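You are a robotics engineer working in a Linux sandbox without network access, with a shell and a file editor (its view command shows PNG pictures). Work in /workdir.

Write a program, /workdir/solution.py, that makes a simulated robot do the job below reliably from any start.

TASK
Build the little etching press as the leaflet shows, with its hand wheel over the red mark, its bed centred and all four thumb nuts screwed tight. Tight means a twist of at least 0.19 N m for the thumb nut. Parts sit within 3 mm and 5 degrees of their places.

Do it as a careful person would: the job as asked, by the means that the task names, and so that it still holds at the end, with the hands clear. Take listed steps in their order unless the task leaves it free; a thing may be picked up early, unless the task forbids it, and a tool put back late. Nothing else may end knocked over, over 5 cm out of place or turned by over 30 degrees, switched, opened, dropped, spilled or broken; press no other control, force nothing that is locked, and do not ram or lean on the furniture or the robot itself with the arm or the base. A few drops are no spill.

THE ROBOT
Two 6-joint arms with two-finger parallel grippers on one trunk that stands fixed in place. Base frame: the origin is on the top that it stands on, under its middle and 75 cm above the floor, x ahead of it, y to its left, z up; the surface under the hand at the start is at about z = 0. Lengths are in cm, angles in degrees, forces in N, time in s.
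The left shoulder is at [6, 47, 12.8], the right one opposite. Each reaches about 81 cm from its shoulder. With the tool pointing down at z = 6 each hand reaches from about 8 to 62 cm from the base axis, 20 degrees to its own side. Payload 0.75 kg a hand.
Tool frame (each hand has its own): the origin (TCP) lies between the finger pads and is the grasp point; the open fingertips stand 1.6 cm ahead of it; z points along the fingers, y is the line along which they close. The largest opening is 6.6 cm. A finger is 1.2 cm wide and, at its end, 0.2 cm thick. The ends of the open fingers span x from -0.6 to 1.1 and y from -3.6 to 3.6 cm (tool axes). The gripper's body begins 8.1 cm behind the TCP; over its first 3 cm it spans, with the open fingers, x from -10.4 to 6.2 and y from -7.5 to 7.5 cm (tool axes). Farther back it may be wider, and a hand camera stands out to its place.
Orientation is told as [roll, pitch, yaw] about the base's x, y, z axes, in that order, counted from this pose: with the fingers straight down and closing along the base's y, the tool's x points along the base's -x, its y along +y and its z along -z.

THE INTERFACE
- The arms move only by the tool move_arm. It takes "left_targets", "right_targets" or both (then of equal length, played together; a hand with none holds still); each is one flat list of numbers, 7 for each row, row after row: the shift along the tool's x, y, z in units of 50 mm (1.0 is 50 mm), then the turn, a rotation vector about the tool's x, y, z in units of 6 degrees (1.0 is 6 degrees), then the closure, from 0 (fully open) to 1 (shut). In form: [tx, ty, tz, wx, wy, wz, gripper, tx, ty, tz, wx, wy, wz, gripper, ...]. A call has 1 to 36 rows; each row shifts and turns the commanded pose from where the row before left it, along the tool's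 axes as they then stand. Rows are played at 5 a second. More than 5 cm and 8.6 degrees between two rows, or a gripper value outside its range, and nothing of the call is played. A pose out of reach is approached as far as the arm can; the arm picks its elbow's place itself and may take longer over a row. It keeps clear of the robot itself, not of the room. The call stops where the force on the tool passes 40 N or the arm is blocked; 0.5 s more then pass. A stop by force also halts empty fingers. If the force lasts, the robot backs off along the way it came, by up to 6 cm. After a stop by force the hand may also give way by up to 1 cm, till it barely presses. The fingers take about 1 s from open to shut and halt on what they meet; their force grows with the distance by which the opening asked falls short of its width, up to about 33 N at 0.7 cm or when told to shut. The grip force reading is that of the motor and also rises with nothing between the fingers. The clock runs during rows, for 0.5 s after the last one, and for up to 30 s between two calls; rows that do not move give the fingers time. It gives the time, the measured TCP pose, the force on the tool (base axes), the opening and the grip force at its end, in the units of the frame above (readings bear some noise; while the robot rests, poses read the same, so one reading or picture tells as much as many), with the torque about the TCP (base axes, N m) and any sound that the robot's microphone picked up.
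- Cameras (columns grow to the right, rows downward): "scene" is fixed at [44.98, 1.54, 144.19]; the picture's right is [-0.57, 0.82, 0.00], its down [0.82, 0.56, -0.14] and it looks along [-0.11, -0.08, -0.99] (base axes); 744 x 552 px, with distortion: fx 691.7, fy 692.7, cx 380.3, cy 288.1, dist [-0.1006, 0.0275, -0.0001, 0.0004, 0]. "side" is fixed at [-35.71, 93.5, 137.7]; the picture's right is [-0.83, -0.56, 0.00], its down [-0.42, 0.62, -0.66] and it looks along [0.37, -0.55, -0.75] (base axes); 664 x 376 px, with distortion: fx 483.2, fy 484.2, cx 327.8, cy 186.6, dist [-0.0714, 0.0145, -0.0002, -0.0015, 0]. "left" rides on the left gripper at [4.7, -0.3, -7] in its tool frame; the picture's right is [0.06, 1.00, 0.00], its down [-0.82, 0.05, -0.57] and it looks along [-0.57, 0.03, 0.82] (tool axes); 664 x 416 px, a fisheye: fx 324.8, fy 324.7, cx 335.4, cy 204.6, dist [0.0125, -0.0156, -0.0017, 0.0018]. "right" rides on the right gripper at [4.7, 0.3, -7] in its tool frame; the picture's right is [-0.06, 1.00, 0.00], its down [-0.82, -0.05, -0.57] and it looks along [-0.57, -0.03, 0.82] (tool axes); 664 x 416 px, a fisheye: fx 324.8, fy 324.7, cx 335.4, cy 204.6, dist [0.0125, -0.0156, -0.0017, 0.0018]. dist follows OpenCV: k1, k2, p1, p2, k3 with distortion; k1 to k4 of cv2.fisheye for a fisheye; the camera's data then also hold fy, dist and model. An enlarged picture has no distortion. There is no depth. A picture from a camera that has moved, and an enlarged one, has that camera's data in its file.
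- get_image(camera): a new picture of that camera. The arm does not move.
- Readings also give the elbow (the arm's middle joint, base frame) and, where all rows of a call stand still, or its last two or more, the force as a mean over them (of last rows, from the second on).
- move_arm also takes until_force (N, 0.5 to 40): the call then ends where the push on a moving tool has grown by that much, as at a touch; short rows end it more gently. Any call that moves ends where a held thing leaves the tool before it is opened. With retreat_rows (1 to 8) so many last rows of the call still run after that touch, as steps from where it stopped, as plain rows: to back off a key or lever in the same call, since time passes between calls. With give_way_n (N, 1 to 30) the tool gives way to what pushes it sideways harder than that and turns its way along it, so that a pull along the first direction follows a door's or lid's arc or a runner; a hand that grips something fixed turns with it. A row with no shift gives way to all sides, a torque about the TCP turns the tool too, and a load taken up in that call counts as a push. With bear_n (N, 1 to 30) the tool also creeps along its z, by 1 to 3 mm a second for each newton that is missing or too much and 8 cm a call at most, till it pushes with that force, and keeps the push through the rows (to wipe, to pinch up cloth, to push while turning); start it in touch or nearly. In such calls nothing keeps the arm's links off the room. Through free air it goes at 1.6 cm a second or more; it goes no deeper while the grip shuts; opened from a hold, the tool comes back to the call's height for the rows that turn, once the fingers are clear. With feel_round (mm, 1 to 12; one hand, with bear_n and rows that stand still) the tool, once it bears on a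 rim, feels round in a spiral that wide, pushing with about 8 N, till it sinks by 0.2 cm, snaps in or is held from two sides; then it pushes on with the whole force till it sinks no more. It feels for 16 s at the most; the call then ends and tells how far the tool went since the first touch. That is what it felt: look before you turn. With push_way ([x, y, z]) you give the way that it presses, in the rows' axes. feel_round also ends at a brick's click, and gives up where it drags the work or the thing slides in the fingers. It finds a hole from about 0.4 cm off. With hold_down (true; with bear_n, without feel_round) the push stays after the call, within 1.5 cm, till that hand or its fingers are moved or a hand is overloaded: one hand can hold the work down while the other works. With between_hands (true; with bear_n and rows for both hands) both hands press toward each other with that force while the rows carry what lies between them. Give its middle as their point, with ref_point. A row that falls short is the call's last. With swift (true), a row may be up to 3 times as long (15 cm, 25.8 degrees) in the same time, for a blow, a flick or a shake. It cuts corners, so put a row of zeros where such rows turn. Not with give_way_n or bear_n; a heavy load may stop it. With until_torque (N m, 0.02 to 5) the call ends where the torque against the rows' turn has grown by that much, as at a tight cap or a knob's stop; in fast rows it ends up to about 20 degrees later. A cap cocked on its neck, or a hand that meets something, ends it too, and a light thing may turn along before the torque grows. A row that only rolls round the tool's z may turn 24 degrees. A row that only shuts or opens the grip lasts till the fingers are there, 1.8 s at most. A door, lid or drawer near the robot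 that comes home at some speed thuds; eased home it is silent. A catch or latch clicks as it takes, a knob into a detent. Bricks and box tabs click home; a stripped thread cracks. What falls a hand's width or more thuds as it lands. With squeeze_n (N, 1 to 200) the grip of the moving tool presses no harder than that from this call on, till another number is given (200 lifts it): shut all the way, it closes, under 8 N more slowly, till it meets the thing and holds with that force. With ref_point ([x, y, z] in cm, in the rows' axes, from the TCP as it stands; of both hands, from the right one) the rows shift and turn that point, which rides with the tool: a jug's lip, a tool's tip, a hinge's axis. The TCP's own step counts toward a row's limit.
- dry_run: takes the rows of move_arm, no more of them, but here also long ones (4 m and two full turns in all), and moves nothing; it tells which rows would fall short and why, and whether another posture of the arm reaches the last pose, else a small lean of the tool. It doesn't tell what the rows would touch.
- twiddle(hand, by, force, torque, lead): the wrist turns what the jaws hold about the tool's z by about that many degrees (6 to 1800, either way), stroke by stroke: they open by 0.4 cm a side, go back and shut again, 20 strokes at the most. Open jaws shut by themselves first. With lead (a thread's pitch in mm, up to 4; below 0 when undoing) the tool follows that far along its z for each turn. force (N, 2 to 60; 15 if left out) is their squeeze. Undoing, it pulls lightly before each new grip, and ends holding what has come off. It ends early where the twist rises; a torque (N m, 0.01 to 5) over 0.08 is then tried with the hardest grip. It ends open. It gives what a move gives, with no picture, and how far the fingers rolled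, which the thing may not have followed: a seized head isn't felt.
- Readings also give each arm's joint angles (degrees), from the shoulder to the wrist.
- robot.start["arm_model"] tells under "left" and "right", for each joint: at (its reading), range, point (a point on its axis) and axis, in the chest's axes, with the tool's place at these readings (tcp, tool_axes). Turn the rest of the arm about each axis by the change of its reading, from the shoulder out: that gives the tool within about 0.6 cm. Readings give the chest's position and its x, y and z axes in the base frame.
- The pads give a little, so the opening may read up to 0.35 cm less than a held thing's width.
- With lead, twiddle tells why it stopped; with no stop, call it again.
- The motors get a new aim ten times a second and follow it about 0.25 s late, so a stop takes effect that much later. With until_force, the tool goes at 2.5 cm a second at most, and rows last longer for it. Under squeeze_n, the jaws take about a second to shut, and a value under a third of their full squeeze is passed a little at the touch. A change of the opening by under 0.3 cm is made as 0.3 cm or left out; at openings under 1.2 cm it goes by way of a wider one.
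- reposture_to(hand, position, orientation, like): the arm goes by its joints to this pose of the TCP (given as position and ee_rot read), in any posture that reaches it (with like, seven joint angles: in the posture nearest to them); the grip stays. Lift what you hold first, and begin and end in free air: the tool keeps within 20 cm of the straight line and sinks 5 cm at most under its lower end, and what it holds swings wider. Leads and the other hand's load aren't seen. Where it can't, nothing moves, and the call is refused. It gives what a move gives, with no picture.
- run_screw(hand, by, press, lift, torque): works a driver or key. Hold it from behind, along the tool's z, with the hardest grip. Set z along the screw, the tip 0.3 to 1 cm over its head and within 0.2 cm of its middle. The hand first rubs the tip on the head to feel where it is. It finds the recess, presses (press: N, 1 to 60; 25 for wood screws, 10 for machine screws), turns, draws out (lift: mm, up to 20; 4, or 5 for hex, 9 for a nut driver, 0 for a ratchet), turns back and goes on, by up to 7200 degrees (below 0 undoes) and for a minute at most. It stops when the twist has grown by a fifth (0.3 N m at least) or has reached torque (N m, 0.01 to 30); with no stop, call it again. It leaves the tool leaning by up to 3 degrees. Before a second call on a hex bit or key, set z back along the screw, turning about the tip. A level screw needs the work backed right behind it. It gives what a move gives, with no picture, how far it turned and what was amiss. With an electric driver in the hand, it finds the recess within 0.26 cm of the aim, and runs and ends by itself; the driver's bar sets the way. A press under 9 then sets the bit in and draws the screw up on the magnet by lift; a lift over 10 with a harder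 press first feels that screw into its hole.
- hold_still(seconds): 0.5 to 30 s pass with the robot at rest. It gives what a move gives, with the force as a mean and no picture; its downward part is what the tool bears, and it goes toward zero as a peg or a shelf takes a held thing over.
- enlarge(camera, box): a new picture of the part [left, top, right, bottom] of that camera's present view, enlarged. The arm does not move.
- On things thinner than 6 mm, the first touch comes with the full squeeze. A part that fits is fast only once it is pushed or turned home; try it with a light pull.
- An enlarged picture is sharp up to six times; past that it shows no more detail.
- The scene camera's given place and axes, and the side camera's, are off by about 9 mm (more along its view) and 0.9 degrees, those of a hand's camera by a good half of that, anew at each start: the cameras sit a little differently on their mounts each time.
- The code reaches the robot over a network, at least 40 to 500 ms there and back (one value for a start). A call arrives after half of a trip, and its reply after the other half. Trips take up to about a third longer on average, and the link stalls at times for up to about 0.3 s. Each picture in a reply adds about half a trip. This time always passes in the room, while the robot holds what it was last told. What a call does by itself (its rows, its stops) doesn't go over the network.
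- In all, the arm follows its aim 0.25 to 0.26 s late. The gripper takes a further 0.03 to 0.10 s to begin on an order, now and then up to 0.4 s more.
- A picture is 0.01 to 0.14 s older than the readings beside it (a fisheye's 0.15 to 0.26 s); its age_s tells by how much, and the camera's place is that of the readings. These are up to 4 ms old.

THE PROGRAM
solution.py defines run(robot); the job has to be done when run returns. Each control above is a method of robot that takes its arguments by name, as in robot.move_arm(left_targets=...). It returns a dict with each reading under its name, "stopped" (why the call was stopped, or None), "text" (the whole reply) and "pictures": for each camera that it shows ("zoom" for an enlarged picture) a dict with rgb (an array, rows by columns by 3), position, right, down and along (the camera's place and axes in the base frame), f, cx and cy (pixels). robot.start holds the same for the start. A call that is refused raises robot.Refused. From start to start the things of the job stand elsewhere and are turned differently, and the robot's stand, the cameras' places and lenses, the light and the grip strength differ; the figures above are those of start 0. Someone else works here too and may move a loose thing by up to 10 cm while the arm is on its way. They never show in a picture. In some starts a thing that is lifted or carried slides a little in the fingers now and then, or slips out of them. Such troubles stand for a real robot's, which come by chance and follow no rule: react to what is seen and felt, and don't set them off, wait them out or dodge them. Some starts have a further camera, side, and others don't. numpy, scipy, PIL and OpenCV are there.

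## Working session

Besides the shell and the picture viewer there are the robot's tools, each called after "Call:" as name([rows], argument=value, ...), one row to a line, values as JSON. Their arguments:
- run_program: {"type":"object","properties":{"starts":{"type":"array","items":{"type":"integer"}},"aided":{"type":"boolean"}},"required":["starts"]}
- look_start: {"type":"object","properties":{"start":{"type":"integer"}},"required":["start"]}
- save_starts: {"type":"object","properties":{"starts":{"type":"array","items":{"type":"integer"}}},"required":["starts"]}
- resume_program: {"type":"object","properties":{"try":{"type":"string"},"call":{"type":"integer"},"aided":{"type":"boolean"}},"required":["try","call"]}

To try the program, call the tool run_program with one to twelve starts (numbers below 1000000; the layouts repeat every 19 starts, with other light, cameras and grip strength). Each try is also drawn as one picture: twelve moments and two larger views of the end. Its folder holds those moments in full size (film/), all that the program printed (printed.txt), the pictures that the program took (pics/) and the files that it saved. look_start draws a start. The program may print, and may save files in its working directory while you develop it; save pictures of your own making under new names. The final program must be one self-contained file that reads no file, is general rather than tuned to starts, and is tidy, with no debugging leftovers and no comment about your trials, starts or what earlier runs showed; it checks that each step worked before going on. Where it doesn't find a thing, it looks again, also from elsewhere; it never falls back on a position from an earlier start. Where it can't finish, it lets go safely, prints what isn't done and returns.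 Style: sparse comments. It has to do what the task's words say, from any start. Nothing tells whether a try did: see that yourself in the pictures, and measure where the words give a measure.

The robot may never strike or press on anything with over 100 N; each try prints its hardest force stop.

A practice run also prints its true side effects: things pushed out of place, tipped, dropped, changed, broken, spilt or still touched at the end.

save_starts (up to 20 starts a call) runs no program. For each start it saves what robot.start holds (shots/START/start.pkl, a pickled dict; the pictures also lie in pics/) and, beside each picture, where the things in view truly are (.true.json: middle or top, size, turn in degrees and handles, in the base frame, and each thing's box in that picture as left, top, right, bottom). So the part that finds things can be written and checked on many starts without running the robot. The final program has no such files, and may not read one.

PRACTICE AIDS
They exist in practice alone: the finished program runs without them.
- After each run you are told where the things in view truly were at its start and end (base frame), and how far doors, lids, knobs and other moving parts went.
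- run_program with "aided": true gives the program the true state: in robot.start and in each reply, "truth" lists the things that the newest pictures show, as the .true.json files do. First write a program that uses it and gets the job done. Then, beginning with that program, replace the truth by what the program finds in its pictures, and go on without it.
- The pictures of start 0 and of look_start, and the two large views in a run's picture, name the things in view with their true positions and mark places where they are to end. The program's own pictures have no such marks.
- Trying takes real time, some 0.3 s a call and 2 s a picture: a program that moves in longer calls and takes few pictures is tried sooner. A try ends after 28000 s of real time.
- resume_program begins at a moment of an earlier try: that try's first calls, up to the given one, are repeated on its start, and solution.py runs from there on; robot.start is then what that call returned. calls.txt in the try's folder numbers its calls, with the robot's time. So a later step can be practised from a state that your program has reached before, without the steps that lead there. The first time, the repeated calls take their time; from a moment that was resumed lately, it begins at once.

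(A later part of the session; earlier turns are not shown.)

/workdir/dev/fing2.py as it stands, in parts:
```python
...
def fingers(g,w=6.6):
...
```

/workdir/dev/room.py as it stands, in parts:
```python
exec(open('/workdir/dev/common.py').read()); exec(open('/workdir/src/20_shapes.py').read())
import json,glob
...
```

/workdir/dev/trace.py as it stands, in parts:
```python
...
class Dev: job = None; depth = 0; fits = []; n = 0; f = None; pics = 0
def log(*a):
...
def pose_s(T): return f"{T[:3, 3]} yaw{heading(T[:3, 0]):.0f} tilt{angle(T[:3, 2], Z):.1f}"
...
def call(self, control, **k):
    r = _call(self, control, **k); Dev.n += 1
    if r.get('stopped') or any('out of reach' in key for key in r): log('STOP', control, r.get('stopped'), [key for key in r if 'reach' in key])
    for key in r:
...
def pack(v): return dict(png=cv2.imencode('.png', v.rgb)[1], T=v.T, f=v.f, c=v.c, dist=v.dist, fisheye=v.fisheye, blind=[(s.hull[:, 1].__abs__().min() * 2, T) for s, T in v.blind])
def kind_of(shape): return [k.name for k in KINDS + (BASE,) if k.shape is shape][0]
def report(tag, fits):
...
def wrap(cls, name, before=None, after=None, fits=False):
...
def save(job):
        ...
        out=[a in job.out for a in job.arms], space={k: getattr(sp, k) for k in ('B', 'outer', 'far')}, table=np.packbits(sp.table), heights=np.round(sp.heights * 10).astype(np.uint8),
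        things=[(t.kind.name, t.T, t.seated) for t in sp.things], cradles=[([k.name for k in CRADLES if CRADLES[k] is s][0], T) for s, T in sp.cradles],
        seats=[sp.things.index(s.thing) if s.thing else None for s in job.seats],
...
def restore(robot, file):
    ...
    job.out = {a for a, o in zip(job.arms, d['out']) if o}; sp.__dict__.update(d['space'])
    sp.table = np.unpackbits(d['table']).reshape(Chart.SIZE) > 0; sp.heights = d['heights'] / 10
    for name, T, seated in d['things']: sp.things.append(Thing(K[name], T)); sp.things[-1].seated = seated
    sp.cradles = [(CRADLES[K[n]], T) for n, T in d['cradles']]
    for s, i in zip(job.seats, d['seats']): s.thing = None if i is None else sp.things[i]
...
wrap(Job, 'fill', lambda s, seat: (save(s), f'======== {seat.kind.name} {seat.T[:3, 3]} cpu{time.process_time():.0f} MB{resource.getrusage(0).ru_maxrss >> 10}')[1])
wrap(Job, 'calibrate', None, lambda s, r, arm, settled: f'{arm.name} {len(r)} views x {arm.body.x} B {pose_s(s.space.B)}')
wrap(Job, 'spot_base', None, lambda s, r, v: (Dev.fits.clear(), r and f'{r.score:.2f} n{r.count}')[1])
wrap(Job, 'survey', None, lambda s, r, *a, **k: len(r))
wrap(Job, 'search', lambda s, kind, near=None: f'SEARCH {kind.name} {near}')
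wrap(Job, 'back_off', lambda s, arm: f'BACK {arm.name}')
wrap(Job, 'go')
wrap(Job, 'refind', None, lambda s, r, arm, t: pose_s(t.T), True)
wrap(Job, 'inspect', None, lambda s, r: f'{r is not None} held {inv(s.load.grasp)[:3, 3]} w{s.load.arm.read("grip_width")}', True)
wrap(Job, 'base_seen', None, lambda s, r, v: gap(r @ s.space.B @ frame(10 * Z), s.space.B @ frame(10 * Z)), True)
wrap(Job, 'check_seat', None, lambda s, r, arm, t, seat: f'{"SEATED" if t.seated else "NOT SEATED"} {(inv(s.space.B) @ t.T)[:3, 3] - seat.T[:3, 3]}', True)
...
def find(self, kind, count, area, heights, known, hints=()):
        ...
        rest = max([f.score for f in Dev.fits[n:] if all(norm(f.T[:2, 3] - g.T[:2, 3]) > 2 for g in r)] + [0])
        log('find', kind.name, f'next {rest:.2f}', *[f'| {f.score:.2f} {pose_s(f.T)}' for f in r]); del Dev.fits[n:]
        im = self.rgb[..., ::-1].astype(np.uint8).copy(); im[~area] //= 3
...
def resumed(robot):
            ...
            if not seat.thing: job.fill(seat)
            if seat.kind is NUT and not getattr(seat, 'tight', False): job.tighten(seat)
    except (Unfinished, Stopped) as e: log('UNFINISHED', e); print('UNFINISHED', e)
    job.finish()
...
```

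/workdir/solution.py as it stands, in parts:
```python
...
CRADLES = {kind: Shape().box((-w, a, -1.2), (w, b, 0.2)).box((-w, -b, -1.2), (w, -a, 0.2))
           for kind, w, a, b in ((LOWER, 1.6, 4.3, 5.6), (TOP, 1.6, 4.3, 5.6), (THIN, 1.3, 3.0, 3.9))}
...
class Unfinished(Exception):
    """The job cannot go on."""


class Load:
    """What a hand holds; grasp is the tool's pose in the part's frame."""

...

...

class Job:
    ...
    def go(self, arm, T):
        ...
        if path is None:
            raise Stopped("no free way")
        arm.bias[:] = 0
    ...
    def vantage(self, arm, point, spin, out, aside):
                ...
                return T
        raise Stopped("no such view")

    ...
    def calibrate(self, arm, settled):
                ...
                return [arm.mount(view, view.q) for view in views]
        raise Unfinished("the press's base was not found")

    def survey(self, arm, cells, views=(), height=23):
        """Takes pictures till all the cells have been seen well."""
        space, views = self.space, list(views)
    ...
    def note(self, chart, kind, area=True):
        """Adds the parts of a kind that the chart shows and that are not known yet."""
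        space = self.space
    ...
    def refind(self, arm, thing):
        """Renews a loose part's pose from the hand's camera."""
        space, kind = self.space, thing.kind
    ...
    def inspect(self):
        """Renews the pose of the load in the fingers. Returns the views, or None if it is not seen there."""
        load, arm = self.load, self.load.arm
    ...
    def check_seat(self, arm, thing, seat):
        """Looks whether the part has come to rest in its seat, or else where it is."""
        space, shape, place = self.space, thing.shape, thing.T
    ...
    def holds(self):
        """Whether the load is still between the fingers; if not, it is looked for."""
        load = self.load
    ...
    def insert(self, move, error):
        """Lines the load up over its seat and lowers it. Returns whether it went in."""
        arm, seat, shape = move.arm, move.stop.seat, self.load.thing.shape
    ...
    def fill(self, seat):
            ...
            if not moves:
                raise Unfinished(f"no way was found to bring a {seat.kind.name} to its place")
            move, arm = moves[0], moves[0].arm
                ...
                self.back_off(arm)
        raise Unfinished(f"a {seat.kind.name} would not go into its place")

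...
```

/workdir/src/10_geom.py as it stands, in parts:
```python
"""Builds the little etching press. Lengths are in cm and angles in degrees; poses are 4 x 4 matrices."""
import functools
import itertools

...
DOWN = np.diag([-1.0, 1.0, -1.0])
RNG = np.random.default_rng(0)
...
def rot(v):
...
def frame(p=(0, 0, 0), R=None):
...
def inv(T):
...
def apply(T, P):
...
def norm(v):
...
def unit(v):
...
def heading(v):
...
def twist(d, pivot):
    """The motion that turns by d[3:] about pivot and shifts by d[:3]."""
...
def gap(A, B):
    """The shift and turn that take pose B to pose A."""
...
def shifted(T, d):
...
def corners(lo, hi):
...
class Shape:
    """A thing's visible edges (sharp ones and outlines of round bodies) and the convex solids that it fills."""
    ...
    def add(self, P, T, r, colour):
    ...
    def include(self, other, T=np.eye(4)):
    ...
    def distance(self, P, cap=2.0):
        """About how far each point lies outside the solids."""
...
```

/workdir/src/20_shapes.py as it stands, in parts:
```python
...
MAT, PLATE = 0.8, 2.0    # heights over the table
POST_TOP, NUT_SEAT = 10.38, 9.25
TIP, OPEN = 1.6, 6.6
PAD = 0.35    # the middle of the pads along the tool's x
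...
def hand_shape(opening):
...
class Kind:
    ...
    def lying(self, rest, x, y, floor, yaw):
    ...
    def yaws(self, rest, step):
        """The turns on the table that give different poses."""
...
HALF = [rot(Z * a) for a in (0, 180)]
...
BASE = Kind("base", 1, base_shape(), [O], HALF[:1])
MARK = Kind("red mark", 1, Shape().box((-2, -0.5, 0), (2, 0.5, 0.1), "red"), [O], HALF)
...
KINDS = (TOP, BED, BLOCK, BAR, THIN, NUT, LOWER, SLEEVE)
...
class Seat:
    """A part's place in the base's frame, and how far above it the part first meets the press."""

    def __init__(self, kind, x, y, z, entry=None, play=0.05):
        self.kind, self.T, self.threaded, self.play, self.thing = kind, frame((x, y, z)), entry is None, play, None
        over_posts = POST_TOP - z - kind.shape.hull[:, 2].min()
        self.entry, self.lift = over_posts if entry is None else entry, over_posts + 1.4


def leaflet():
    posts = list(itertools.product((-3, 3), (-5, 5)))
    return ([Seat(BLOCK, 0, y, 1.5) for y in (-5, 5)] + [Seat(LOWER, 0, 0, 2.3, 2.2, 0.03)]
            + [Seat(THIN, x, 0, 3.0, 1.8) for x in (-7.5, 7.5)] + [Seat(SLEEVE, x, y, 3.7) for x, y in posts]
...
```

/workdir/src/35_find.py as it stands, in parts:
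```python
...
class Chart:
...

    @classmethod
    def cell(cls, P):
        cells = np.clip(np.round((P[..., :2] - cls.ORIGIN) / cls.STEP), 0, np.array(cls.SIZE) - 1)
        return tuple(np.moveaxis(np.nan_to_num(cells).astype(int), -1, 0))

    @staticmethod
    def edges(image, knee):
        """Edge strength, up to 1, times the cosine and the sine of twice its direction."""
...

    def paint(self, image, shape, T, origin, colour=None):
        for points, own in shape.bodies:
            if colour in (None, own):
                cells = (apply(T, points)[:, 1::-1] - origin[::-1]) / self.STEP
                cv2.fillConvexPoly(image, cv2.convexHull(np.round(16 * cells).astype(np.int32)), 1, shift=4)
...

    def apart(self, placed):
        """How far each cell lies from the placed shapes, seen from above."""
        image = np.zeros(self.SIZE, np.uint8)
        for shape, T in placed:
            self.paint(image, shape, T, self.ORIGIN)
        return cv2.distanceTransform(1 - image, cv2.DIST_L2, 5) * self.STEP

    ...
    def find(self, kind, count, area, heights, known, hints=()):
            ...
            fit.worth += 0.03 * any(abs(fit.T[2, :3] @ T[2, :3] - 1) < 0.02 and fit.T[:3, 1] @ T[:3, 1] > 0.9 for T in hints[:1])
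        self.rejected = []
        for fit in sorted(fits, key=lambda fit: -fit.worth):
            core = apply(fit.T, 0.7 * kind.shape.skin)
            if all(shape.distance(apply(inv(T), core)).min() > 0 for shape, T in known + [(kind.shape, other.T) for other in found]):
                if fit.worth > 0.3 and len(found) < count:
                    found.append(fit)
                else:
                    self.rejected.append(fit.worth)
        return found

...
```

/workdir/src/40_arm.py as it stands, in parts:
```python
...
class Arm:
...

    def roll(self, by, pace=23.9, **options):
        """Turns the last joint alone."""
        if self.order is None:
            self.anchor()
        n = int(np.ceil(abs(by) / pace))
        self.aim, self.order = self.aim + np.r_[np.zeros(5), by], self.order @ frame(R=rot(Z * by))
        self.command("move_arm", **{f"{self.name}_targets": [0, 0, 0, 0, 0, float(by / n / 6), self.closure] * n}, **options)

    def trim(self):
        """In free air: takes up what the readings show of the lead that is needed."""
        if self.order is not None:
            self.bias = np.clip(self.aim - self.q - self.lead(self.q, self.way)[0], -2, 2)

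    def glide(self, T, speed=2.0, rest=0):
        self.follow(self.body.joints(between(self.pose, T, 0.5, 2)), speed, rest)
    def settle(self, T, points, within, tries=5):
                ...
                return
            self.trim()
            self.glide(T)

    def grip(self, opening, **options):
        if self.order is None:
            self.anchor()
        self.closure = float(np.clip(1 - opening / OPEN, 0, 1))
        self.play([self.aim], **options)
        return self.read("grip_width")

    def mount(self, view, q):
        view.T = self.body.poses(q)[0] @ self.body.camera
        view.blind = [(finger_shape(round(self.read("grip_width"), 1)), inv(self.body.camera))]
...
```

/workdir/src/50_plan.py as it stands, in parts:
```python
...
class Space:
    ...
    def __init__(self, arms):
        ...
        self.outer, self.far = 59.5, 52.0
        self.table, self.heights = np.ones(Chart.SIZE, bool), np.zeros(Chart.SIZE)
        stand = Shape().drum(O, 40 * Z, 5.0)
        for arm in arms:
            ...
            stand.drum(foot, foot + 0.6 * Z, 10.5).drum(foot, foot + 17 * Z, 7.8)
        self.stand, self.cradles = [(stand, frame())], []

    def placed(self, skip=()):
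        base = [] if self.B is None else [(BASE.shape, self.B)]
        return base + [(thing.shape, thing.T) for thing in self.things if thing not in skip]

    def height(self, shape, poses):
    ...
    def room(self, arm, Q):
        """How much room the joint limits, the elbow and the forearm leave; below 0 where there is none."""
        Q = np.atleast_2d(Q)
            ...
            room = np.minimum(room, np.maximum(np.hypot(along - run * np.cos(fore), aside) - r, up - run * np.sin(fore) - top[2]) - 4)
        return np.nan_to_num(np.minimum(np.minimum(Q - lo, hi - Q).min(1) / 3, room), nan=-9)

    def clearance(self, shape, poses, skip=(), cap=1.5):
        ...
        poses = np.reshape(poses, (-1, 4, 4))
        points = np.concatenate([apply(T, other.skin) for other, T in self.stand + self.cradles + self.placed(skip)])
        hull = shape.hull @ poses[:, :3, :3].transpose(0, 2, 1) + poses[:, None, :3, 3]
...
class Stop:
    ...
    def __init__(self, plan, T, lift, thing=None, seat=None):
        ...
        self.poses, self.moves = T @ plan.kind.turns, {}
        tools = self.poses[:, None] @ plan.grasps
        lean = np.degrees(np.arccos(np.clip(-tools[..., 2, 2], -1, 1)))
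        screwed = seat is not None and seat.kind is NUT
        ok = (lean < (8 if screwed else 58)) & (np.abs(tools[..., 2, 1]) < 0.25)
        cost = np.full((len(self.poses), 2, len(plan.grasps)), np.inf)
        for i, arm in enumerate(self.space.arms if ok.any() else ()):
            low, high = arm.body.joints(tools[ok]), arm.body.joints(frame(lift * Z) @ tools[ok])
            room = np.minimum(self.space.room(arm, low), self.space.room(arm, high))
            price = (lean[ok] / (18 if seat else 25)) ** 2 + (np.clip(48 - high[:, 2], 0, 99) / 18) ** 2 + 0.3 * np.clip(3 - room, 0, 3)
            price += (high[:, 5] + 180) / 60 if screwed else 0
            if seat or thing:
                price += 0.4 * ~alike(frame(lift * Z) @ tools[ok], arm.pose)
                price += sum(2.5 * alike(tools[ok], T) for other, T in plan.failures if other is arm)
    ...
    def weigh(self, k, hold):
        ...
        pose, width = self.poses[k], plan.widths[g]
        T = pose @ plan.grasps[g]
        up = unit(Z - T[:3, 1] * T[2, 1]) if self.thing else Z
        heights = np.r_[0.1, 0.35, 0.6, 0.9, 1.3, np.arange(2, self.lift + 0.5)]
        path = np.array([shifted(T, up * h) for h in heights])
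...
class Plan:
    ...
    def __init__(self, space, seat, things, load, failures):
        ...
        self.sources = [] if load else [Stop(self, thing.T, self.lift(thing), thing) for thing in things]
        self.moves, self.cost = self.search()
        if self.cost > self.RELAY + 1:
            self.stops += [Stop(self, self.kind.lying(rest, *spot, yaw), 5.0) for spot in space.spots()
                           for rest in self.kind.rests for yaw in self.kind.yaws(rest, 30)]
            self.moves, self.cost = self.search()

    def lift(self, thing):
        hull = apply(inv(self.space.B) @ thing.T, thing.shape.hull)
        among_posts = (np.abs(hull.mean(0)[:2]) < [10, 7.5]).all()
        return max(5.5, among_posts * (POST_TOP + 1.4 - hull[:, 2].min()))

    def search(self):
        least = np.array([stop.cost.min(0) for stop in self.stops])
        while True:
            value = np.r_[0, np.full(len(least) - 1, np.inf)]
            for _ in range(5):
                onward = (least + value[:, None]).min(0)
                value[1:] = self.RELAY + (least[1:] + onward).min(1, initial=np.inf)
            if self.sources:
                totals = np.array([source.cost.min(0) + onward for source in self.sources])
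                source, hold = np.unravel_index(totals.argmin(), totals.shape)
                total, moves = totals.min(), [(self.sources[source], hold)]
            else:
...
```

```bash
cd /workdir && cp -r src src_v1 && python3 - <<'EOF'
import re
def sub(file, old, new):
    s = open(file).read(); assert s.count(old) == 1, (file, old, s.count(old)); open(file, 'w').write(s.replace(old, new))

# arm
f = 'src/40_arm.py'
sub(f, '''            self.trim()
            self.glide(T)

''', '''            self.trim()
            self.glide(T)
            if norm(T[:3, 3] - self.pose[:3, 3]) > 0.85:
                raise Stopped("something is in the way")

    def lower(self, T, points, speed):
        """Goes down to T. Returns whether the points that ride with the tool came down with it."""
        self.trim()
        self.glide(T, speed)
        return (apply(self.pose, points) - apply(T, points)).mean(0)[2] < 0.5

''')
sub(f, '''    def roll(self, by, pace=23.9, **options):
        """Turns the last joint alone."""
        if self.order is None:
            self.anchor()
        n = int(np.ceil(abs(by) / pace))
        self.aim, self.order = self.aim + np.r_[np.zeros(5), by], self.order @ frame(R=rot(Z * by))
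        self.command("move_arm", **{f"{self.name}_targets": [0, 0, 0, 0, 0, float(by / n / 6), self.closure] * n}, **options)
''', '''    def roll(self, by, pace=23.9, **options):
        """Turns the last joint alone. Returns False where until_torque ends that."""
        if self.order is None:
            self.anchor()
        n = 1 + int(abs(by) / pace)
        self.aim, self.order = self.aim + np.r_[np.zeros(5), by], self.order @ frame(R=rot(Z * by))
        try:
            self.command("move_arm", **{f"{self.name}_targets": [0, 0, 0, 0, 0, float(by / n / 6), self.closure] * n}, **options)
        except Stopped as stop:
            if "torque grew" not in str(stop):
                raise
            return False
        return True
''')

# finder
f = 'src/35_find.py'
sub(f, '''    def paint(self, image, shape, T, origin, colour=None):
        for points, own in shape.bodies:
            if colour in (None, own):
                cells = (apply(T, points)[:, 1::-1] - origin[::-1]) / self.STEP''', '''    @classmethod
    def paint(cls, image, shape, T, origin, colour=None):
        for points, own in shape.bodies:
            if colour in (None, own):
                cells = (apply(T, points)[:, 1::-1] - origin[::-1]) / cls.STEP''')
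sub(f, '''    def apart(self, placed):
        """How far each cell lies from the placed shapes, seen from above."""
        image = np.zeros(self.SIZE, np.uint8)
        for shape, T in placed:
            self.paint(image, shape, T, self.ORIGIN)
        return cv2.distanceTransform(1 - image, cv2.DIST_L2, 5) * self.STEP''', '''    @classmethod
    def apart(cls, placed):
        """How far each cell lies from the placed shapes, seen from above."""
        image = np.zeros(cls.SIZE, np.uint8)
        for shape, T in placed:
            cls.paint(image, shape, T, cls.ORIGIN)
        return cv2.distanceTransform(1 - image, cv2.DIST_L2, 5) * cls.STEP''')
sub(f, '''        self.rejected = []
        for fit in sorted(fits, key=lambda fit: -fit.worth):
            core = apply(fit.T, 0.7 * kind.shape.skin)
            if all(shape.distance(apply(inv(T), core)).min() > 0 for shape, T in known + [(kind.shape, other.T) for other in found]):
                if fit.worth > 0.3 and len(found) < count:
                    found.append(fit)
                else:
                    self.rejected.append(fit.worth)
        return found''', '''        for fit in sorted(fits, key=lambda fit: -fit.worth):
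            core, taken = apply(fit.T, 0.7 * kind.shape.skin), known + [(kind.shape, other.T) for other in found]
            if fit.worth > 0.3 and len(found) < count and all(shape.distance(apply(inv(T), core)).min() > 0 for shape, T in taken):
                found.append(fit)
        return found''')

# space
f = 'src/50_plan.py'
sub(f, '''        self.table, self.heights = np.ones(Chart.SIZE, bool), np.zeros(Chart.SIZE)
''', '''        self.table, self.mat, self.heights = np.ones(Chart.SIZE, bool), *np.zeros((2, *Chart.SIZE))
''')
sub(f, '''        self.stand, self.cradles = [(stand, frame())], []

    def placed(self, skip=()):
        base = [] if self.B is None else [(BASE.shape, self.B)]
        return base + [(thing.shape, thing.T) for thing in self.things if thing not in skip]
''', '''        self.stand, self.vacant = [(stand, frame())], []

    def placed(self, skip=()):
        base = [] if self.B is None else [(BASE.shape, self.B)]
        return base + [(thing.shape, thing.T) for thing in self.things if thing not in skip]

    def cradles(self):
        return self.vacant + [(thing.kind.cradle, thing.T) for thing in self.things if thing.cradled]

    def take(self, thing):
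        self.things.remove(thing)
        self.vacant += [(thing.kind.cradle, thing.T)] * thing.cradled
        thing.cradled = False

    def on_base(self, thing):
        return (np.abs((inv(self.B) @ thing.T)[:2, 3]) < [10, 7.5]).all()

    def press(self):
        """The base with the parts that are in their seats."""
        shape = Shape().include(BASE.shape)
        for thing in self.things:
            if thing.seated:
                shape.include(thing.shape, inv(self.B) @ thing.T)
        return shape

    def rebase(self, T):
        """Sets the base flat at T, with what is on it."""
        B = frame((*T[:2, 3], PLATE), rot(Z * heading(T[:3, 0])))
        for thing in filter(self.on_base, self.things):
            thing.T = B @ inv(self.B) @ thing.T
        self.B, self.heights = B, np.where(Chart.apart([(BASE.shape, B)]) == 0, PLATE, MAT * self.mat)
''')
sub(f, '''        """How much room the joint limits, the elbow and the forearm leave; below 0 where there is none."""''',
 '''        """How much room the joint limits, the elbow, the forearm and the arm's foot leave; below 0 where there is none."""''')
sub(f, '''        return np.nan_to_num(np.minimum(np.minimum(Q - lo''', '''        T = forward(np.nan_to_num(Q), arm.lengths)
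        sideways, outward = np.einsum("nij,ni->jn", T[:, :2, 1:3], unit(T[:, :2, 3]))
        low = T[:, 2, 3] + arm.shoulder[2]
        needed = 11.3 + 5 * np.abs(sideways) + np.interp(outward, (-0.55, -0.3, 0.2), (0, 0.6, 8)) * np.interp(low, (4, 8), (1, 0.3))
        room = np.minimum(room, np.maximum(2 * (norm(T[:, :2, 3]) - needed), low - 11))
        return np.nan_to_num(np.minimum(np.minimum(Q - lo''')
s = open(f).read().replace('self.stand + self.cradles +', 'self.stand + self.cradles() +'); open(f, 'w').write(s)
sub(f, '''        tools = self.poses[:, None] @ plan.grasps
''', '''        tools = self.poses[:, None] @ plan.grasps
        self.ups = np.broadcast_to(Z, (*tools.shape[:2], 3))
        if thing and not thing.cradled and not self.space.on_base(thing):
            self.ups = tools[..., :3, 2] / np.minimum(tools[..., 2, 2:3], -0.1)
        elif thing:
            self.ups = unit(Z - tools[..., :3, 1] * tools[..., 2, 1:2])
        hovers = tools.copy()
        hovers[..., :3, 3] += lift * self.ups
''')
sub(f, "arm.body.joints(frame(lift * Z) @ tools[ok])", "arm.body.joints(hovers[ok])")
sub(f, "~alike(frame(lift * Z) @ tools[ok], arm.pose)", "~alike(hovers[ok], arm.pose)")
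sub(f, '''        T = pose @ plan.grasps[g]
        up = unit(Z - T[:3, 1] * T[2, 1]) if self.thing else Z
''', '''        T, up = pose @ plan.grasps[g], self.ups[k, g]
''')
sub(f, '''        self.moves, self.cost = self.search()
        if self.cost > self.RELAY + 1:
            self.stops += [Stop(self, self.kind.lying(rest, *spot, yaw), 5.0) for spot in space.spots()
                           for rest in self.kind.rests for yaw in self.kind.yaws(rest, 30)]
            self.moves, self.cost = self.search()

    def lift(self, thing):
        hull = apply(inv(self.space.B) @ thing.T, thing.shape.hull)
        among_posts = (np.abs(hull.mean(0)[:2]) < [10, 7.5]).all()
        return max(5.5, among_posts * (POST_TOP + 1.4 - hull[:, 2].min()))
''', '''        self.moves, self.cost = self.search()
        if self.cost > self.RELAY + 1:
            self.stops += self.relays()
            self.moves, self.cost = self.search()

    def lift(self, thing):
        return max(5.5, self.space.on_base(thing) * (PLATE + POST_TOP + 1.4 - apply(thing.T, thing.shape.hull)[:, 2].min()))

    def relays(self):
        return [Stop(self, self.kind.lying(rest, *spot, yaw), 5.0) for spot in self.space.spots()
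                for rest in self.kind.rests for yaw in self.kind.yaws(rest, 30)]

    def aside(self):
        """The cheapest way to lay the load on the table."""
        stops, move = self.relays(), None
        while not move:
            stop = min(stops, key=lambda stop: stop.cost[:, self.held].min())
            if np.isinf(stop.cost[:, self.held].min()):
                raise Stopped("no free place")
            move = stop.move(self.held)
        return move
''')
EOF
cat > src/60_job.py <<'EOF'

# ---------------------------------------------------------------- the job

TIGHT = 0.28    # N m


class Unfinished(Exception):
    """The job cannot go on."""


class Load:
    """What a hand holds; grasp is the tool's pose in the part's frame."""

    def __init__(self, arm, thing, grasp, width):
        self.arm, self.thing, self.grasp, self.width = arm, thing, grasp, width

    @property
    def pose(self):
        return self.arm.pose @ inv(self.grasp)


class Job:
    def __init__(self, robot):
        self.link = Link(robot)
        self.arms = [Arm(self.link, name) for name in ("left", "right")]
        self.space = Space(self.arms)
        self.seats = leaflet()
        self.load, self.out, self.failures = None, set(self.arms), []

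    # moving about

    def carried(self, arm):
        shape = hand_shape(round(arm.read("grip_width"), 1))
        if self.load and self.load.arm is arm:
            shape = Shape().include(shape).include(self.load.thing.shape, inv(self.load.grasp))
        return shape

    def nearest(self, point):
        return min(self.arms, key=lambda arm: norm(point - arm.shoulder))

    def travel(self, arm, T):
        for other in self.out - {arm}:
            self.park(other)
        self.out.add(arm)
        self.go(arm, T)

    def go(self, arm, T):
        goal = arm.body.joints(T)[0]
        path = self.space.route(arm, self.carried(arm), goal) if np.isfinite(goal).all() else None
        if path is None:
            raise Stopped("no free way")
        arm.bias[:] = 0
        arm.follow(path)

    def park(self, arm):
        self.go(arm, frame((33, 42 * arm.side, 25), DOWN))
        self.out.discard(arm)

    def back_off(self, arm):
        """Up, and away from the arm's foot, as far as the arm reaches or till it is over everything."""
        arm.order, T = None, arm.pose
        lowest, out = apply(T, self.carried(arm).hull)[:, 2].min(), (T[:3, 3] - arm.shoulder) * [1, 1, 0]
        up = Z + 0.6 * unit(out) * (norm(out) < 17)
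        path = arm.body.joints([shifted(T, h * up) for h in np.arange(0.5, max(CRUISE - lowest, 1), 0.5)])
        path = path[np.cumprod(path[:, 2] > 12) > 0]
        with contextlib.suppress(Stopped):
            if len(path):
                arm.follow(path, 1.5)

    # looking round

    def vantage(self, arm, point, spin, out, aside):
        for lean in range(0, 40, 5):
            R = rot(Z * heading(point - arm.shoulder)) @ rot([aside, -out - lean, 0]) @ rot(Z * spin) @ DOWN
            T = frame(point - R @ (arm.body.camera[:3, 3] + [-8, 0, 22.5]), R)
            T[2, 3] = max(T[2, 3], 17.5)
            if self.space.room(arm, arm.body.joints(T))[0] > 0 and self.space.clearance(self.carried(arm), T)[0] > 1:
                return T
        raise Stopped("no such view")

    def spot_base(self, view):
        """Looks for the base where it is expected, and else by its red mark."""
        fits, eye, press = [], view.T[:3, 3], self.space.press()
        held = [(self.load.thing.shape, self.load.pose)] if self.load else []
        for _ in range(0 if self.space.B is None else 3):
            fits.append(Fit([view], press, self.space.B, loose(0.5, 2.5), eye, held))
            if fits[-1].score > 0.55:
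                break
        else:
            chart = Chart([view])
            for (x, y, yaw), more in itertools.product(chart.guesses(MARK, MARK.rests[0], chart.shown, 4), (0, 180)):
                T = frame((x, y, PLATE), rot(Z * (yaw + more))) @ frame(6.8 * Y)
                fits.append(Fit([view], press, T, loose((0.5, 0.5, 1), (3, 3, 6)), np.array([x, y, PLATE]), held))
        for fit in sorted(fits, key=lambda fit: -fit.score)[:1]:
            fit = Fit([view], press, fit.T, loose(0.5, 2.0), eye, held, search=False)
            if fit.score > 0.5 and fit.count > 90:
                return fit
        return None

    def circle_base(self, arm):
        """Views of the base from one side after another, each with its fit or None."""
        angles = [(0, 5, 0), (70, 30, 0), (140, 15, 25), (60, 10, -25), (-60, 35, 15), (-130, 10, -20), (-50, 10, 28)]
        for i, (spin, out, aside) in enumerate(angles + list(RNG.uniform((-150, 0, -28), (150, 35, 28), (14, 3)))):
            guess = np.array([32, 6 * arm.side, PLATE]) + min(i, 6) * RNG.uniform(-2, 2, 3) * [1, 2, 0]
            try:
                self.travel(arm, self.vantage(arm, (guess if self.space.B is None else self.space.B[:3, 3]) + 3 * Z, spin, out, aside))
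            except Stopped:
                continue
            view = arm.look()
            yield view, self.spot_base(view)
        raise Unfinished("the press's base was not found")

    def calibrate(self, arm):
        """Learns the arm's true geometry from the base. Returns the views."""
        space, views, settled = self.space, [], self.space.B is not None
        for view, fit in self.circle_base(arm):
            views.append(view)
            if fit:
                if space.B is None:
                    space.rebase(fit.T)
                space.B = arm.body.learn(view.q, view.T, fit, space.B, settled)
            if arm.body.agreed >= 7:
                return [arm.mount(view, view.q) for view in views]

    def survey(self, arm, cells, views=(), height=23):
        """Takes pictures till all the cells have been seen well."""
        space, views = self.space, list(views)

        def worth(view):
            return ramp(view.sharpness(cells, space.stand + space.placed()[:1]), 0.55, 0.8)

        seen, options, chosen = np.max([np.zeros(len(cells))] + [worth(view) for view in views], 0), [], []
        for cell in cells[RNG.integers(len(cells), size=260)]:
            R = rot(Z * heading(cell - arm.shoulder)) @ rot(Y * RNG.uniform(-12, 25)) @ rot(Z * RNG.uniform(0, 360)) @ DOWN
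            reach = np.clip(norm((cell - arm.shoulder)[:2]) + RNG.uniform(-8, 8), 22, 46)
            T = frame(arm.shoulder * [1, 1, 0] + reach * unit((cell - arm.shoulder) * [1, 1, 0]) + height * Z, R)
            q = arm.body.joints(T)[0]
            if space.room(arm, q)[0] > 0.5 and space.clearance(hand_shape(OPEN), T)[0] > 1:
                options.append((T, worth(arm.mount(arm.lens, q))))
        while options and len(chosen) < 9:
            T, gain = max(options, key=lambda option: np.maximum(option[1] - seen, 0).sum())
            if np.maximum(gain - seen, 0).sum() < 3:
                break
            chosen.append(T)
            seen = np.maximum(seen, gain)
        while chosen:
            T = chosen.pop(np.argmin(norm((arm.body.joints(chosen) - arm.q) * [2, 1, 1, 1, 1, 1])))
            try:
                self.travel(arm, T)
                views.append(arm.look())
            except Stopped:
                self.back_off(arm)
        return views

    def cells(self, arm):
        P = np.array([(x, y, 1.0) for x in range(0, 57, 2) for y in range(-59, 60, 2)])
        return P[(P[:, 1] * arm.side > -8) & (self.space.stand[0][0].distance(P * [1, 1, 0.3]) > 0.5)
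                 & ((P[:, 0] > 10) | (np.abs(P[:, 1]) < 45)) & self.space.table[Chart.cell(P)]]

    def note(self, chart, kind):
        """Adds the parts of a kind that the chart shows and that are not known yet."""
        space = self.space
        for form in filter(None, (kind.cradled, kind)):
            missing = kind.count - sum(thing.kind is kind for thing in space.things)
            area = space.table & (chart.grid[..., 0] > -1)
            known = space.placed() + space.cradles() * (form is kind)
            for fit in chart.find(form, missing, area, space.heights, known) if missing else ():
                space.things.append(Thing(kind, fit.T, form is not kind))
                reach = apply(fit.T, kind.shape.hull)
                space.far, space.outer = max(space.far, reach[:, 0].max() + 2), max(space.outer, np.abs(reach[:, 1]).max() + 4.5)

    def explore(self):
        views = []
        for arm in self.arms:
            arm.grip(OPEN)
        for arm in self.arms[::-1]:
            views += self.survey(arm, self.cells(arm), self.calibrate(arm))
        self.stock(Chart(views))

    def stock(self, chart):
        space = self.space
        space.table, space.mat = chart.ground(space.B)
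        space.rebase(space.B)
        for kind in KINDS:
            self.note(chart, kind)

    def search(self, kind, near=None):
        """Looks for a missing part, first round where it was and then everywhere. Returns whether one was found."""
        space = self.space
        known = sum(thing.kind is kind for thing in space.things)
        arms = sorted(self.arms, key=lambda arm: 0 if near is None else norm(near - arm.shoulder))
        rounds = [(arm, height, 200) for height in (22, 18) for arm in arms]
        for arm, height, radius in ([] if near is None else [(arms[0], 18, 13)]) + rounds:
            cells = self.cells(arm)
            cells = cells if near is None else cells[norm(cells - near) < radius]
            if len(cells):
                arm.grip(OPEN)
                self.note(Chart(self.survey(arm, cells, height=height)), kind)
            if sum(thing.kind is kind for thing in space.things) > known:
                return True
        return False

    # close looks

    def refind(self, arm, thing):
        """Renews a loose part's pose from the hand's camera."""
        space, kind = self.space, thing.kind
        arm.grip(OPEN)
        chart = Chart(arm.study(apply(thing.T, kind.shape.hull)))
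        hints = [thing.T] + [thing.T @ frame(R=rot(180 * X))] * (kind in (BLOCK, NUT))
        near = norm(chart.grid - thing.T[:3, 3] * [1, 1, 0]) < 3.5
        fits = chart.find(kind.cradled if thing.cradled else kind, 1, near, space.heights, space.placed([thing]), hints)
        if not fits or fits[0].score < 0.44:
            self.lost(thing)
        elif kind is TOP and fits[0].T[:3, 1] @ thing.T[:3, 1] < 0:    # the wheel can be out of view
            thing.T = fits[0].T @ frame(R=HALF[1])
        else:
            thing.T = fits[0].T

    def lost(self, thing):
        self.space.take(thing)
        self.search(thing.kind, thing.T[:3, 3] * [1, 1, 0])

    def base_seen(self, arm, views):
        """The motion from where the base should be to where these views put it. A base that has slid is followed."""
        space = self.space
        held = [(self.load.thing.shape, self.load.pose)] if self.load else []

        def close():
            return Fit(views, BASE.shape, space.B, loose(0.06, 0.2), views[0].T[:3, 3], space.placed()[1:] + held, search=False)

        fit = close()
        if fit.score < 0.47:
            wide = Fit(views, space.press(), space.B, loose((0.5, 0.5, 0.05), (0.15, 0.15, 2.5)), others=held)
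            space.rebase((wide if wide.score > 0.47 else next(fit for _, fit in self.circle_base(arm) if fit)).T)
            fit = close()
        return fit.T @ inv(space.B) if fit.score > 0.35 else frame()

    def inspect(self):
        """Renews the pose of the load in the fingers. Returns the views, or None if it is not seen there."""
        load, arm = self.load, self.load.arm
        shape, pad = load.thing.shape, apply(arm.pose, (PAD, 0, 0.9))
        views = arm.study(apply(load.pose, shape.hull))
        fits = [Fit(views, shape, load.pose, loose((0.2, 0.08, 0.2), (1.5, 3, 1.5), arm.pose), pad)]
        for tip in (0, 12, -12, 25, -25, 40, -40) * (fits[0].score < 0.5):
            T = twist(np.r_[O, arm.pose[:3, 1] * tip], pad) @ load.pose
            fits.append(Fit(views, shape, T, loose((0.7, 0.1, 0.4), (2, 6, 2), arm.pose), pad))
        best = max(fits, key=lambda fit: fit.score)
        if best.score < 0.35:
            return None
        load.grasp = inv(best.T) @ arm.pose
        return views

    def check_seat(self, arm, thing, seat):
        """Looks whether the part has come to rest in its seat, or else where it is."""
        space, shape = self.space, thing.shape
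        arm.grip(OPEN)
        views = arm.study(apply(thing.T, shape.hull))
        error, place = self.base_seen(arm, views), thing.T
        others = [(other, error @ T) for other, T in space.placed([thing])]
        best = Fit(views, shape, error @ place, loose(seat.play, 0.7), others=others)
        if best.score < 0.6:
            rivals = [Fit(views, shape, shifted(error @ place, rise * Z), loose((0.2, 0.2, 0.3), 4.0), others=others)
                      for rise in np.arange(0, seat.entry + 0.7, 0.6)]
            best = max([best] + [fit for fit in rivals if fit.score > best.score + 0.07], key=lambda fit: fit.score)
        thing.T = inv(error) @ best.T
        miss = gap(thing.T, place)
        if best.score < 0.3:
            self.lost(thing)
        elif norm(miss[:3] / seat.slack) < 1 and norm(miss[3:5] if shape.spin or seat.kind is SLEEVE else miss[3:]) < 3.5:
            thing.T, thing.seated, seat.thing = place, True, thing

    def measure(self, arm, thing, prior):
        """Renews the pose of a part in the press. Gives its place in the base's frame."""
        views = arm.study(apply(thing.T, thing.shape.hull))
        error = self.base_seen(arm, views)
        fit = Fit(views, thing.shape, error @ thing.T, prior, others=[(other, error @ T) for other, T in self.space.placed([thing])])
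        if fit.score < 0.35:
            raise Stopped(f"the {thing.kind.name} is not seen")
        thing.T = inv(error) @ fit.T
        return fit.T[:3, 3], (inv(self.space.B) @ thing.T)[:3, 3]

    # handling

    def holds(self):
        """Whether the load is still between the fingers; if not, it is looked for."""
        load = self.load
        if load.arm.read("grip_width") > load.width - 0.75:
            return True
        self.load, place = None, load.pose[:3, 3] * [1, 1, 0]
        self.back_off(load.arm)
        self.search(load.thing.kind, place)
        return False

    def pick(self, move):
        arm, thing = move.arm, move.stop.thing
        tips = corners((0, -move.opening / 2, TIP), (1, move.opening / 2, TIP))
        arm.grip(move.opening)
        top = min(apply(thing.T, thing.shape.hull)[:, 2].max() - apply(move.above(0), tips)[:, 2].min(), 3.0)
        arm.lower(move.above(top + 0.5), tips, 2.0)
        arm.settle(move.above(top + 0.5), tips, (0.15, 0.15, 0.3))
        if all(arm.lower(move.above(height), tips, 1.0) for height in [top - 1] * int(top > move.rise + 1.8) + [move.rise]):
            arm.settle(move.above(move.rise), tips, (0.25, 0.25, 0.15), 2)
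            if abs(arm.grip(0) + 0.1 - move.width) < 0.45:
                held = inv(arm.pose) @ thing.T
                held[1, 3] = 0
                self.load = Load(arm, thing, inv(held), move.width)
                self.space.take(thing)
        if not self.load:
            self.failures.append((arm, move.above(0)))
            arm.grip(move.opening)
        arm.bias[:] = 0
        arm.glide(move.hover, 1.2)

    def release(self, move):
        load, self.load = self.load, None
        load.thing.T = load.pose
        self.space.things.append(load.thing)
        load.arm.grip(move.opening)
        load.arm.bias[:] = 0
        here = load.arm.pose
        load.arm.glide(shifted(here, (move.hover[2, 3] - here[2, 3]) * Z), 1.2)

    def put_down(self, move):
        arm, hull = move.arm, apply(inv(move.tool), self.load.thing.shape.hull)
        if arm.lower(move.above(2.4), hull, 2.0) and arm.lower(move.above(0.9), hull, 1.5):
            arm.settle(move.above(0.9), hull, (0.3, 0.3, 0.25))
            arm.lower(move.above(-0.15), hull, 0.6)
        self.release(move)

    def set_aside(self, seat):
        move = Plan(self.space, seat, [], self.load, []).aside()
        self.travel(move.arm, move.hover)
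        self.put_down(move)

    def insert(self, move, error):
        """Lines the load up over its seat and lowers it. Returns whether it went in."""
        arm, seat, shape = move.arm, move.stop.seat, self.load.thing.shape
        low = apply(move.pose, shape.hull)[:, 2] < move.pose[2, 3] - 0.2
        points = apply(inv(move.tool), shape.hull[low] * [0.75, 0.75, 1])
        arm.lower(error @ move.above(seat.entry + 0.35), points, 1.5)
        arm.settle(error @ move.above(seat.entry + 0.35), points, (0.07, 0.07, 0.22), 12)
        if arm.lower(error @ move.above(max(seat.entry - 1.0, move.rise)), points, 0.4):
            if seat.entry - 1.0 < move.rise or arm.lower(error @ move.above(move.rise), points, 0.7) or seat.threaded:
                return True
        self.failures.append((arm, move.above(0)))
        arm.bias[:] = 0
        arm.glide(move.hover, 1.2)
        return False

    def fill(self, seat):
        """Brings a part to its seat, a step at a time, and plans anew after each look."""
        space, looked, error, unseen = self.space, None, frame(), 0
        self.failures = []
        for _ in range(60):
            if self.load and not self.holds():
                continue
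            things = [thing for thing in space.things if thing.kind is seat.kind and not thing.seated]
            if not self.load and not things:
                if self.search(seat.kind):
                    continue
                raise Unfinished(f"a {seat.kind.name} was not found")
            moves = Plan(space, seat, list(filter(space.on_base, things)) or things, self.load, self.failures).moves
            if not moves:
                raise Unfinished(f"no way was found to bring a {seat.kind.name} to its place")
            move, arm = moves[0], moves[0].arm
            try:
                subject = move.stop.thing or self.load
                if looked is not subject or not alike(move.hover, arm.pose):
                    self.travel(arm, move.hover)
                    looked = subject
                    if not self.load:
                        self.refind(arm, subject)
                    elif self.holds():
                        views = self.inspect()
                        error = self.base_seen(arm, views) if views and move.stop.seat else frame()
                        unseen += not views
                        if not views and unseen % 2:
                            self.set_aside(seat)
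                    continue
                looked = None
                if not self.load:
                    self.pick(move)
                elif not move.stop.seat:
                    self.put_down(move)
                elif self.insert(move, error):
                    thing = self.load.thing
                    self.release(move)
                    thing.T = move.pose
                    self.check_seat(arm, thing, seat)
                    if seat.thing:
                        return
            except Stopped:
                looked = None
                self.failures.append((arm, move.above(0)))
                self.back_off(arm)
        raise Unfinished(f"a {seat.kind.name} would not go into its place")

    def tighten(self, seat):
        """Turns a nut down stroke by stroke, slowly for the last two turns, till it has stood the full twist twice."""
        nut, stops = seat.thing, 0
        arm = self.nearest(nut.T[:3, 3])
        R = rot(Z * (heading(nut.T[:3, 3] - arm.shoulder) + 150)) @ DOWN
        for _ in range(30):
            try:
                arm.grip(3.6)
                if norm((arm.pose - nut.T)[:2, 3]) < 0.6:
                    arm.roll(-150 - arm.q[5])
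                else:
                    self.back_off(arm)
                    self.travel(arm, frame(nut.T[:3, 3] + 4 * Z, R))
                middle, place = self.measure(arm, nut, loose((0.1, 0.1, 0.2), 1.0))
                height = place[2] - NUT_SEAT
                if stops >= 2 and height < 0.15:
                    seat.tight = True
                    return self.back_off(arm)
                T = frame(middle + 1.3 * Z - 0.1 * R[:, 0], R)
                if norm((arm.pose - T)[:2, 3]) > 1 or not arm.lower(T, [O], 1.5):
                    raise Stopped("the fingers are not round the nut")
                arm.settle(T, [O], (0.12, 0.12, 0.15))
                if abs(arm.grip(0) - 2.25) < 0.3:
                    by, pace = (285, 23.9) if height > 0.2 else (170, 5 if stops == 0 else 2.5 * 2)
                    stops = 0 if arm.roll(by, pace, until_torque=TIGHT) else stops + 1
            except Stopped:
                arm.grip(3.6)
                self.back_off(arm)
        raise Unfinished("a thumb nut would not go tight")

    def centre_bed(self):
        """Looks whether the bed is still centred, and else slides it back by its near end."""
        space, bed = self.space, next(seat.thing for seat in self.seats if seat.kind is BED)
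        arm, tips = self.nearest(space.B[:3, 3]), [TIP * Z]
        for _ in range(6):
            end = space.B @ frame((-8.5, 0, 5.95), DOWN)
            try:
                arm.grip(OPEN)
                self.travel(arm, shifted(end, 8 * Z))
                middle, place = self.measure(arm, bed, loose((0.5, 0.06, 0.05), 0.5, space.B))
                if abs(place[0]) < 0.2:
                    return
                end = shifted(end, middle - apply(space.B, (0, 0, place[2])))
                arm.lower(shifted(end, 1.3 * Z), tips, 2.0)
                arm.settle(shifted(end, 1.3 * Z), tips, (0.3, 0.12, 0.25))
                if arm.lower(end, tips, 1.0):
                    arm.grip(0)
                    arm.settle(shifted(arm.pose, -place[0] * space.B[:3, 0]), tips, (0.06, 0.3, 0.3))
            except Stopped:
                pass
            arm.grip(OPEN)
            self.back_off(arm)
        raise Unfinished("the bed is not centred")

    def build(self):
        self.explore()
        for seat in self.seats:
            self.fill(seat)
            if seat.kind is NUT:
                self.tighten(seat)
        self.centre_bed()

    def finish(self):
        for _ in range(3):
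            with contextlib.suppress(Stopped):
                if self.load:
                    self.set_aside(next(seat for seat in self.seats if not seat.thing))
        for arm in self.arms * 2:
            try:
                if arm in self.out:
                    self.park(arm)
            except Stopped:
                self.back_off(arm)


def run(robot):
    job = Job(robot)
    try:
        job.build()
    except (Unfinished, Stopped) as trouble:
        missing = ", ".join(seat.kind.name for seat in job.seats if not seat.thing) or "nothing"
        slack = sum(seat.kind is NUT and not seat.tight for seat in job.seats)
        print(f"Not finished: {trouble}. Not in place: {missing}. Nuts not tight: {slack}.")
    job.finish()
EOF
python3 - <<'EOF'
def sub(file, old, new):
    s = open(file).read(); assert s.count(old) == 1, (file, old, s.count(old)); open(file, 'w').write(s.replace(old, new))
sub('/workdir/src/10_geom.py', 'import functools\n', 'import contextlib\nimport functools\n')
f = '/workdir/src/20_shapes.py'
sub(f, '''    """A part's place in the base's frame, and how far above it the part first meets the press."""

    def __init__(self, kind, x, y, z, entry=None, play=0.05):
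        self.kind, self.T, self.threaded, self.play, self.thing = kind, frame((x, y, z)), entry is None, play, None
''', '''    """A part's place in the base's frame, and how far above it the part first meets the press.

    A seated part is usually within play of that place; one that is seen within slack of it can be nowhere else."""

    def __init__(self, kind, x, y, z, entry=None, play=0.05, slack=0.24):
        self.kind, self.T, self.threaded, self.play, self.slack = kind, frame((x, y, z)), entry is None, play, np.array(slack)
        self.thing, self.tight = None, False
''')
s = open(f).read()
s = s[:s.index('    return ([Seat(BLOCK')] + '''    return [*(Seat(BLOCK, 0, y, 1.5) for y in (-5, 5)),
            Seat(LOWER, 0, 0, 2.3, 2.2, 0.03, 0.5),
            *(Seat(THIN, x, 0, 3.0, 1.8, slack=0.4) for x in (-7.5, 7.5)),
            *(Seat(SLEEVE, x, y, 3.7, slack=0.4) for x, y in posts),
            Seat(BED, 0, 0, 4.4, 0.25, (0.3, 0.06, 0.05), (0.22, 0.3, 0.2)),
            *(Seat(BLOCK, 0, y, 5.9) for y in (-5, 5)),
            Seat(TOP, 0, 0, 6.7, 2.2, 0.03, 0.5),
            *(Seat(BAR, 0, y, 7.9) for y in (-5, 5)),
            *(Seat(NUT, x, y, NUT_SEAT + 0.8, play=(0.05, 0.05, 0.2), slack=(0.24, 0.24, 0.5)) for x, y in posts)]
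'''
open(f, 'w').write(s)
sub('/workdir/src/60_job.py', "(170, 5 if stops == 0 else 2.5 * 2)", "(170, 5)")

f = '/workdir/dev/trace.py'
sub(f, "def kind_of(shape): return [k.name for k in KINDS + (BASE,) if k.shape is shape][0]", "def kind_of(shape): return ([k.name for k in KINDS + (BASE,) if k.shape is shape] + [k.name + '+' for k in KINDS if k.cradled and k.cradled.shape is shape] + ['press'])[0]")
sub(f, "things=[(t.kind.name, t.T, t.seated) for t in sp.things], cradles=[([k.name for k in CRADLES if CRADLES[k] is s][0], T) for s, T in sp.cradles],", "things=[(t.kind.name, t.T, t.seated, t.cradled) for t in sp.things], cradles=[([k.name for k in KINDS if k.cradle is s][0], T) for s, T in sp.vacant], tight=[s.tight for s in job.seats],")
sub(f, "sp.heights = d['heights'] / 10\n", "sp.heights = d['heights'] / 10; sp.mat = sp.heights > 0\n")
sub(f, "for name, T, seated in d['things']: sp.things.append(Thing(K[name], T));", "for name, T, seated, *c in d['things']: sp.things.append(Thing(K[name], T, *c));")
sub(f, "sp.cradles = [(CRADLES[K[n]], T) for n, T in d['cradles']]", "sp.vacant = [(K[n].cradle, T) for n, T in d['cradles']]\n    for s, t in zip(job.seats, d.get('tight', [])): s.tight = t")
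sub(f, "lambda s, r, arm, settled:", "lambda s, r, arm:")
sub(f, "wrap(Job, 'base_seen', None, lambda s, r, v:", "wrap(Space, 'rebase', lambda s, T: f'REBASE {pose_s(T)}')\nwrap(Job, 'base_seen', None, lambda s, r, arm, v:")
sub(f, "wrap(Job, 'spot_base', None, lambda s, r, v: (Dev.fits.clear(), r and f'{r.score:.2f} n{r.count}')[1])", "wrap(Job, 'spot_base', None, lambda s, r, v: (Dev.fits.clear(), r and f'{r.score:.2f} n{r.count}')[1])\nwrap(Job, 'measure', None, lambda s, r, arm, t, p: f'{t.kind.name} {r[1] - (t.kind is NUT) * NUT_SEAT * Z} yaw {heading(t.T[:3, 0]) % 30:.0f}', True)\nwrap(Job, 'tighten', lambda s, seat: (save(s), '-------- tighten')[1])\nwrap(Job, 'centre_bed', lambda s: (save(s), '-------- bed')[1])\nwrap(Job, 'set_aside', lambda s, seat: 'ASIDE')\nwrap(Job, 'finish', lambda s: '')\nwrap(Arm, 'roll', None, lambda s, r, by, *a, **k: f'{by:.0f} {r} j6 {s.q[5]:.1f} w {s.read(\"grip_width\")} F {s.read(\"wrist_force\")} {s.read(\"ft_torque\")}')")
sub(f, "r.get('stopped'), [key for key in r if 'reach' in key])", "(r.get('stopped') or '')[:150], [(key, str(r[key])[:150]) for key in r if 'reach' in key])")
sub(f, "not getattr(seat, 'tight', False): job.tighten(seat)\n", "not seat.tight: job.tighten(seat)\n        job.centre_bed()\n")
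sub(f, "log('find', kind.name, f'next {rest:.2f}', *[f'| {f.score:.2f}", "log('find', kind.name, f'next {rest:.2f}', *[f'| {f.worth:.2f}")
EOF
grep -n "reach" runs/011_start3/log.txt | cut -c1-100 | head -3; grep "STOP move_arm clock" runs/011_start3/log.txt | head -2 | cut -c700-1500
```

```text
419:   724 c445     glide RAISED Stopped('out of reach')
420:   724 c445    pick RAISED Stopped('out of reach')
```

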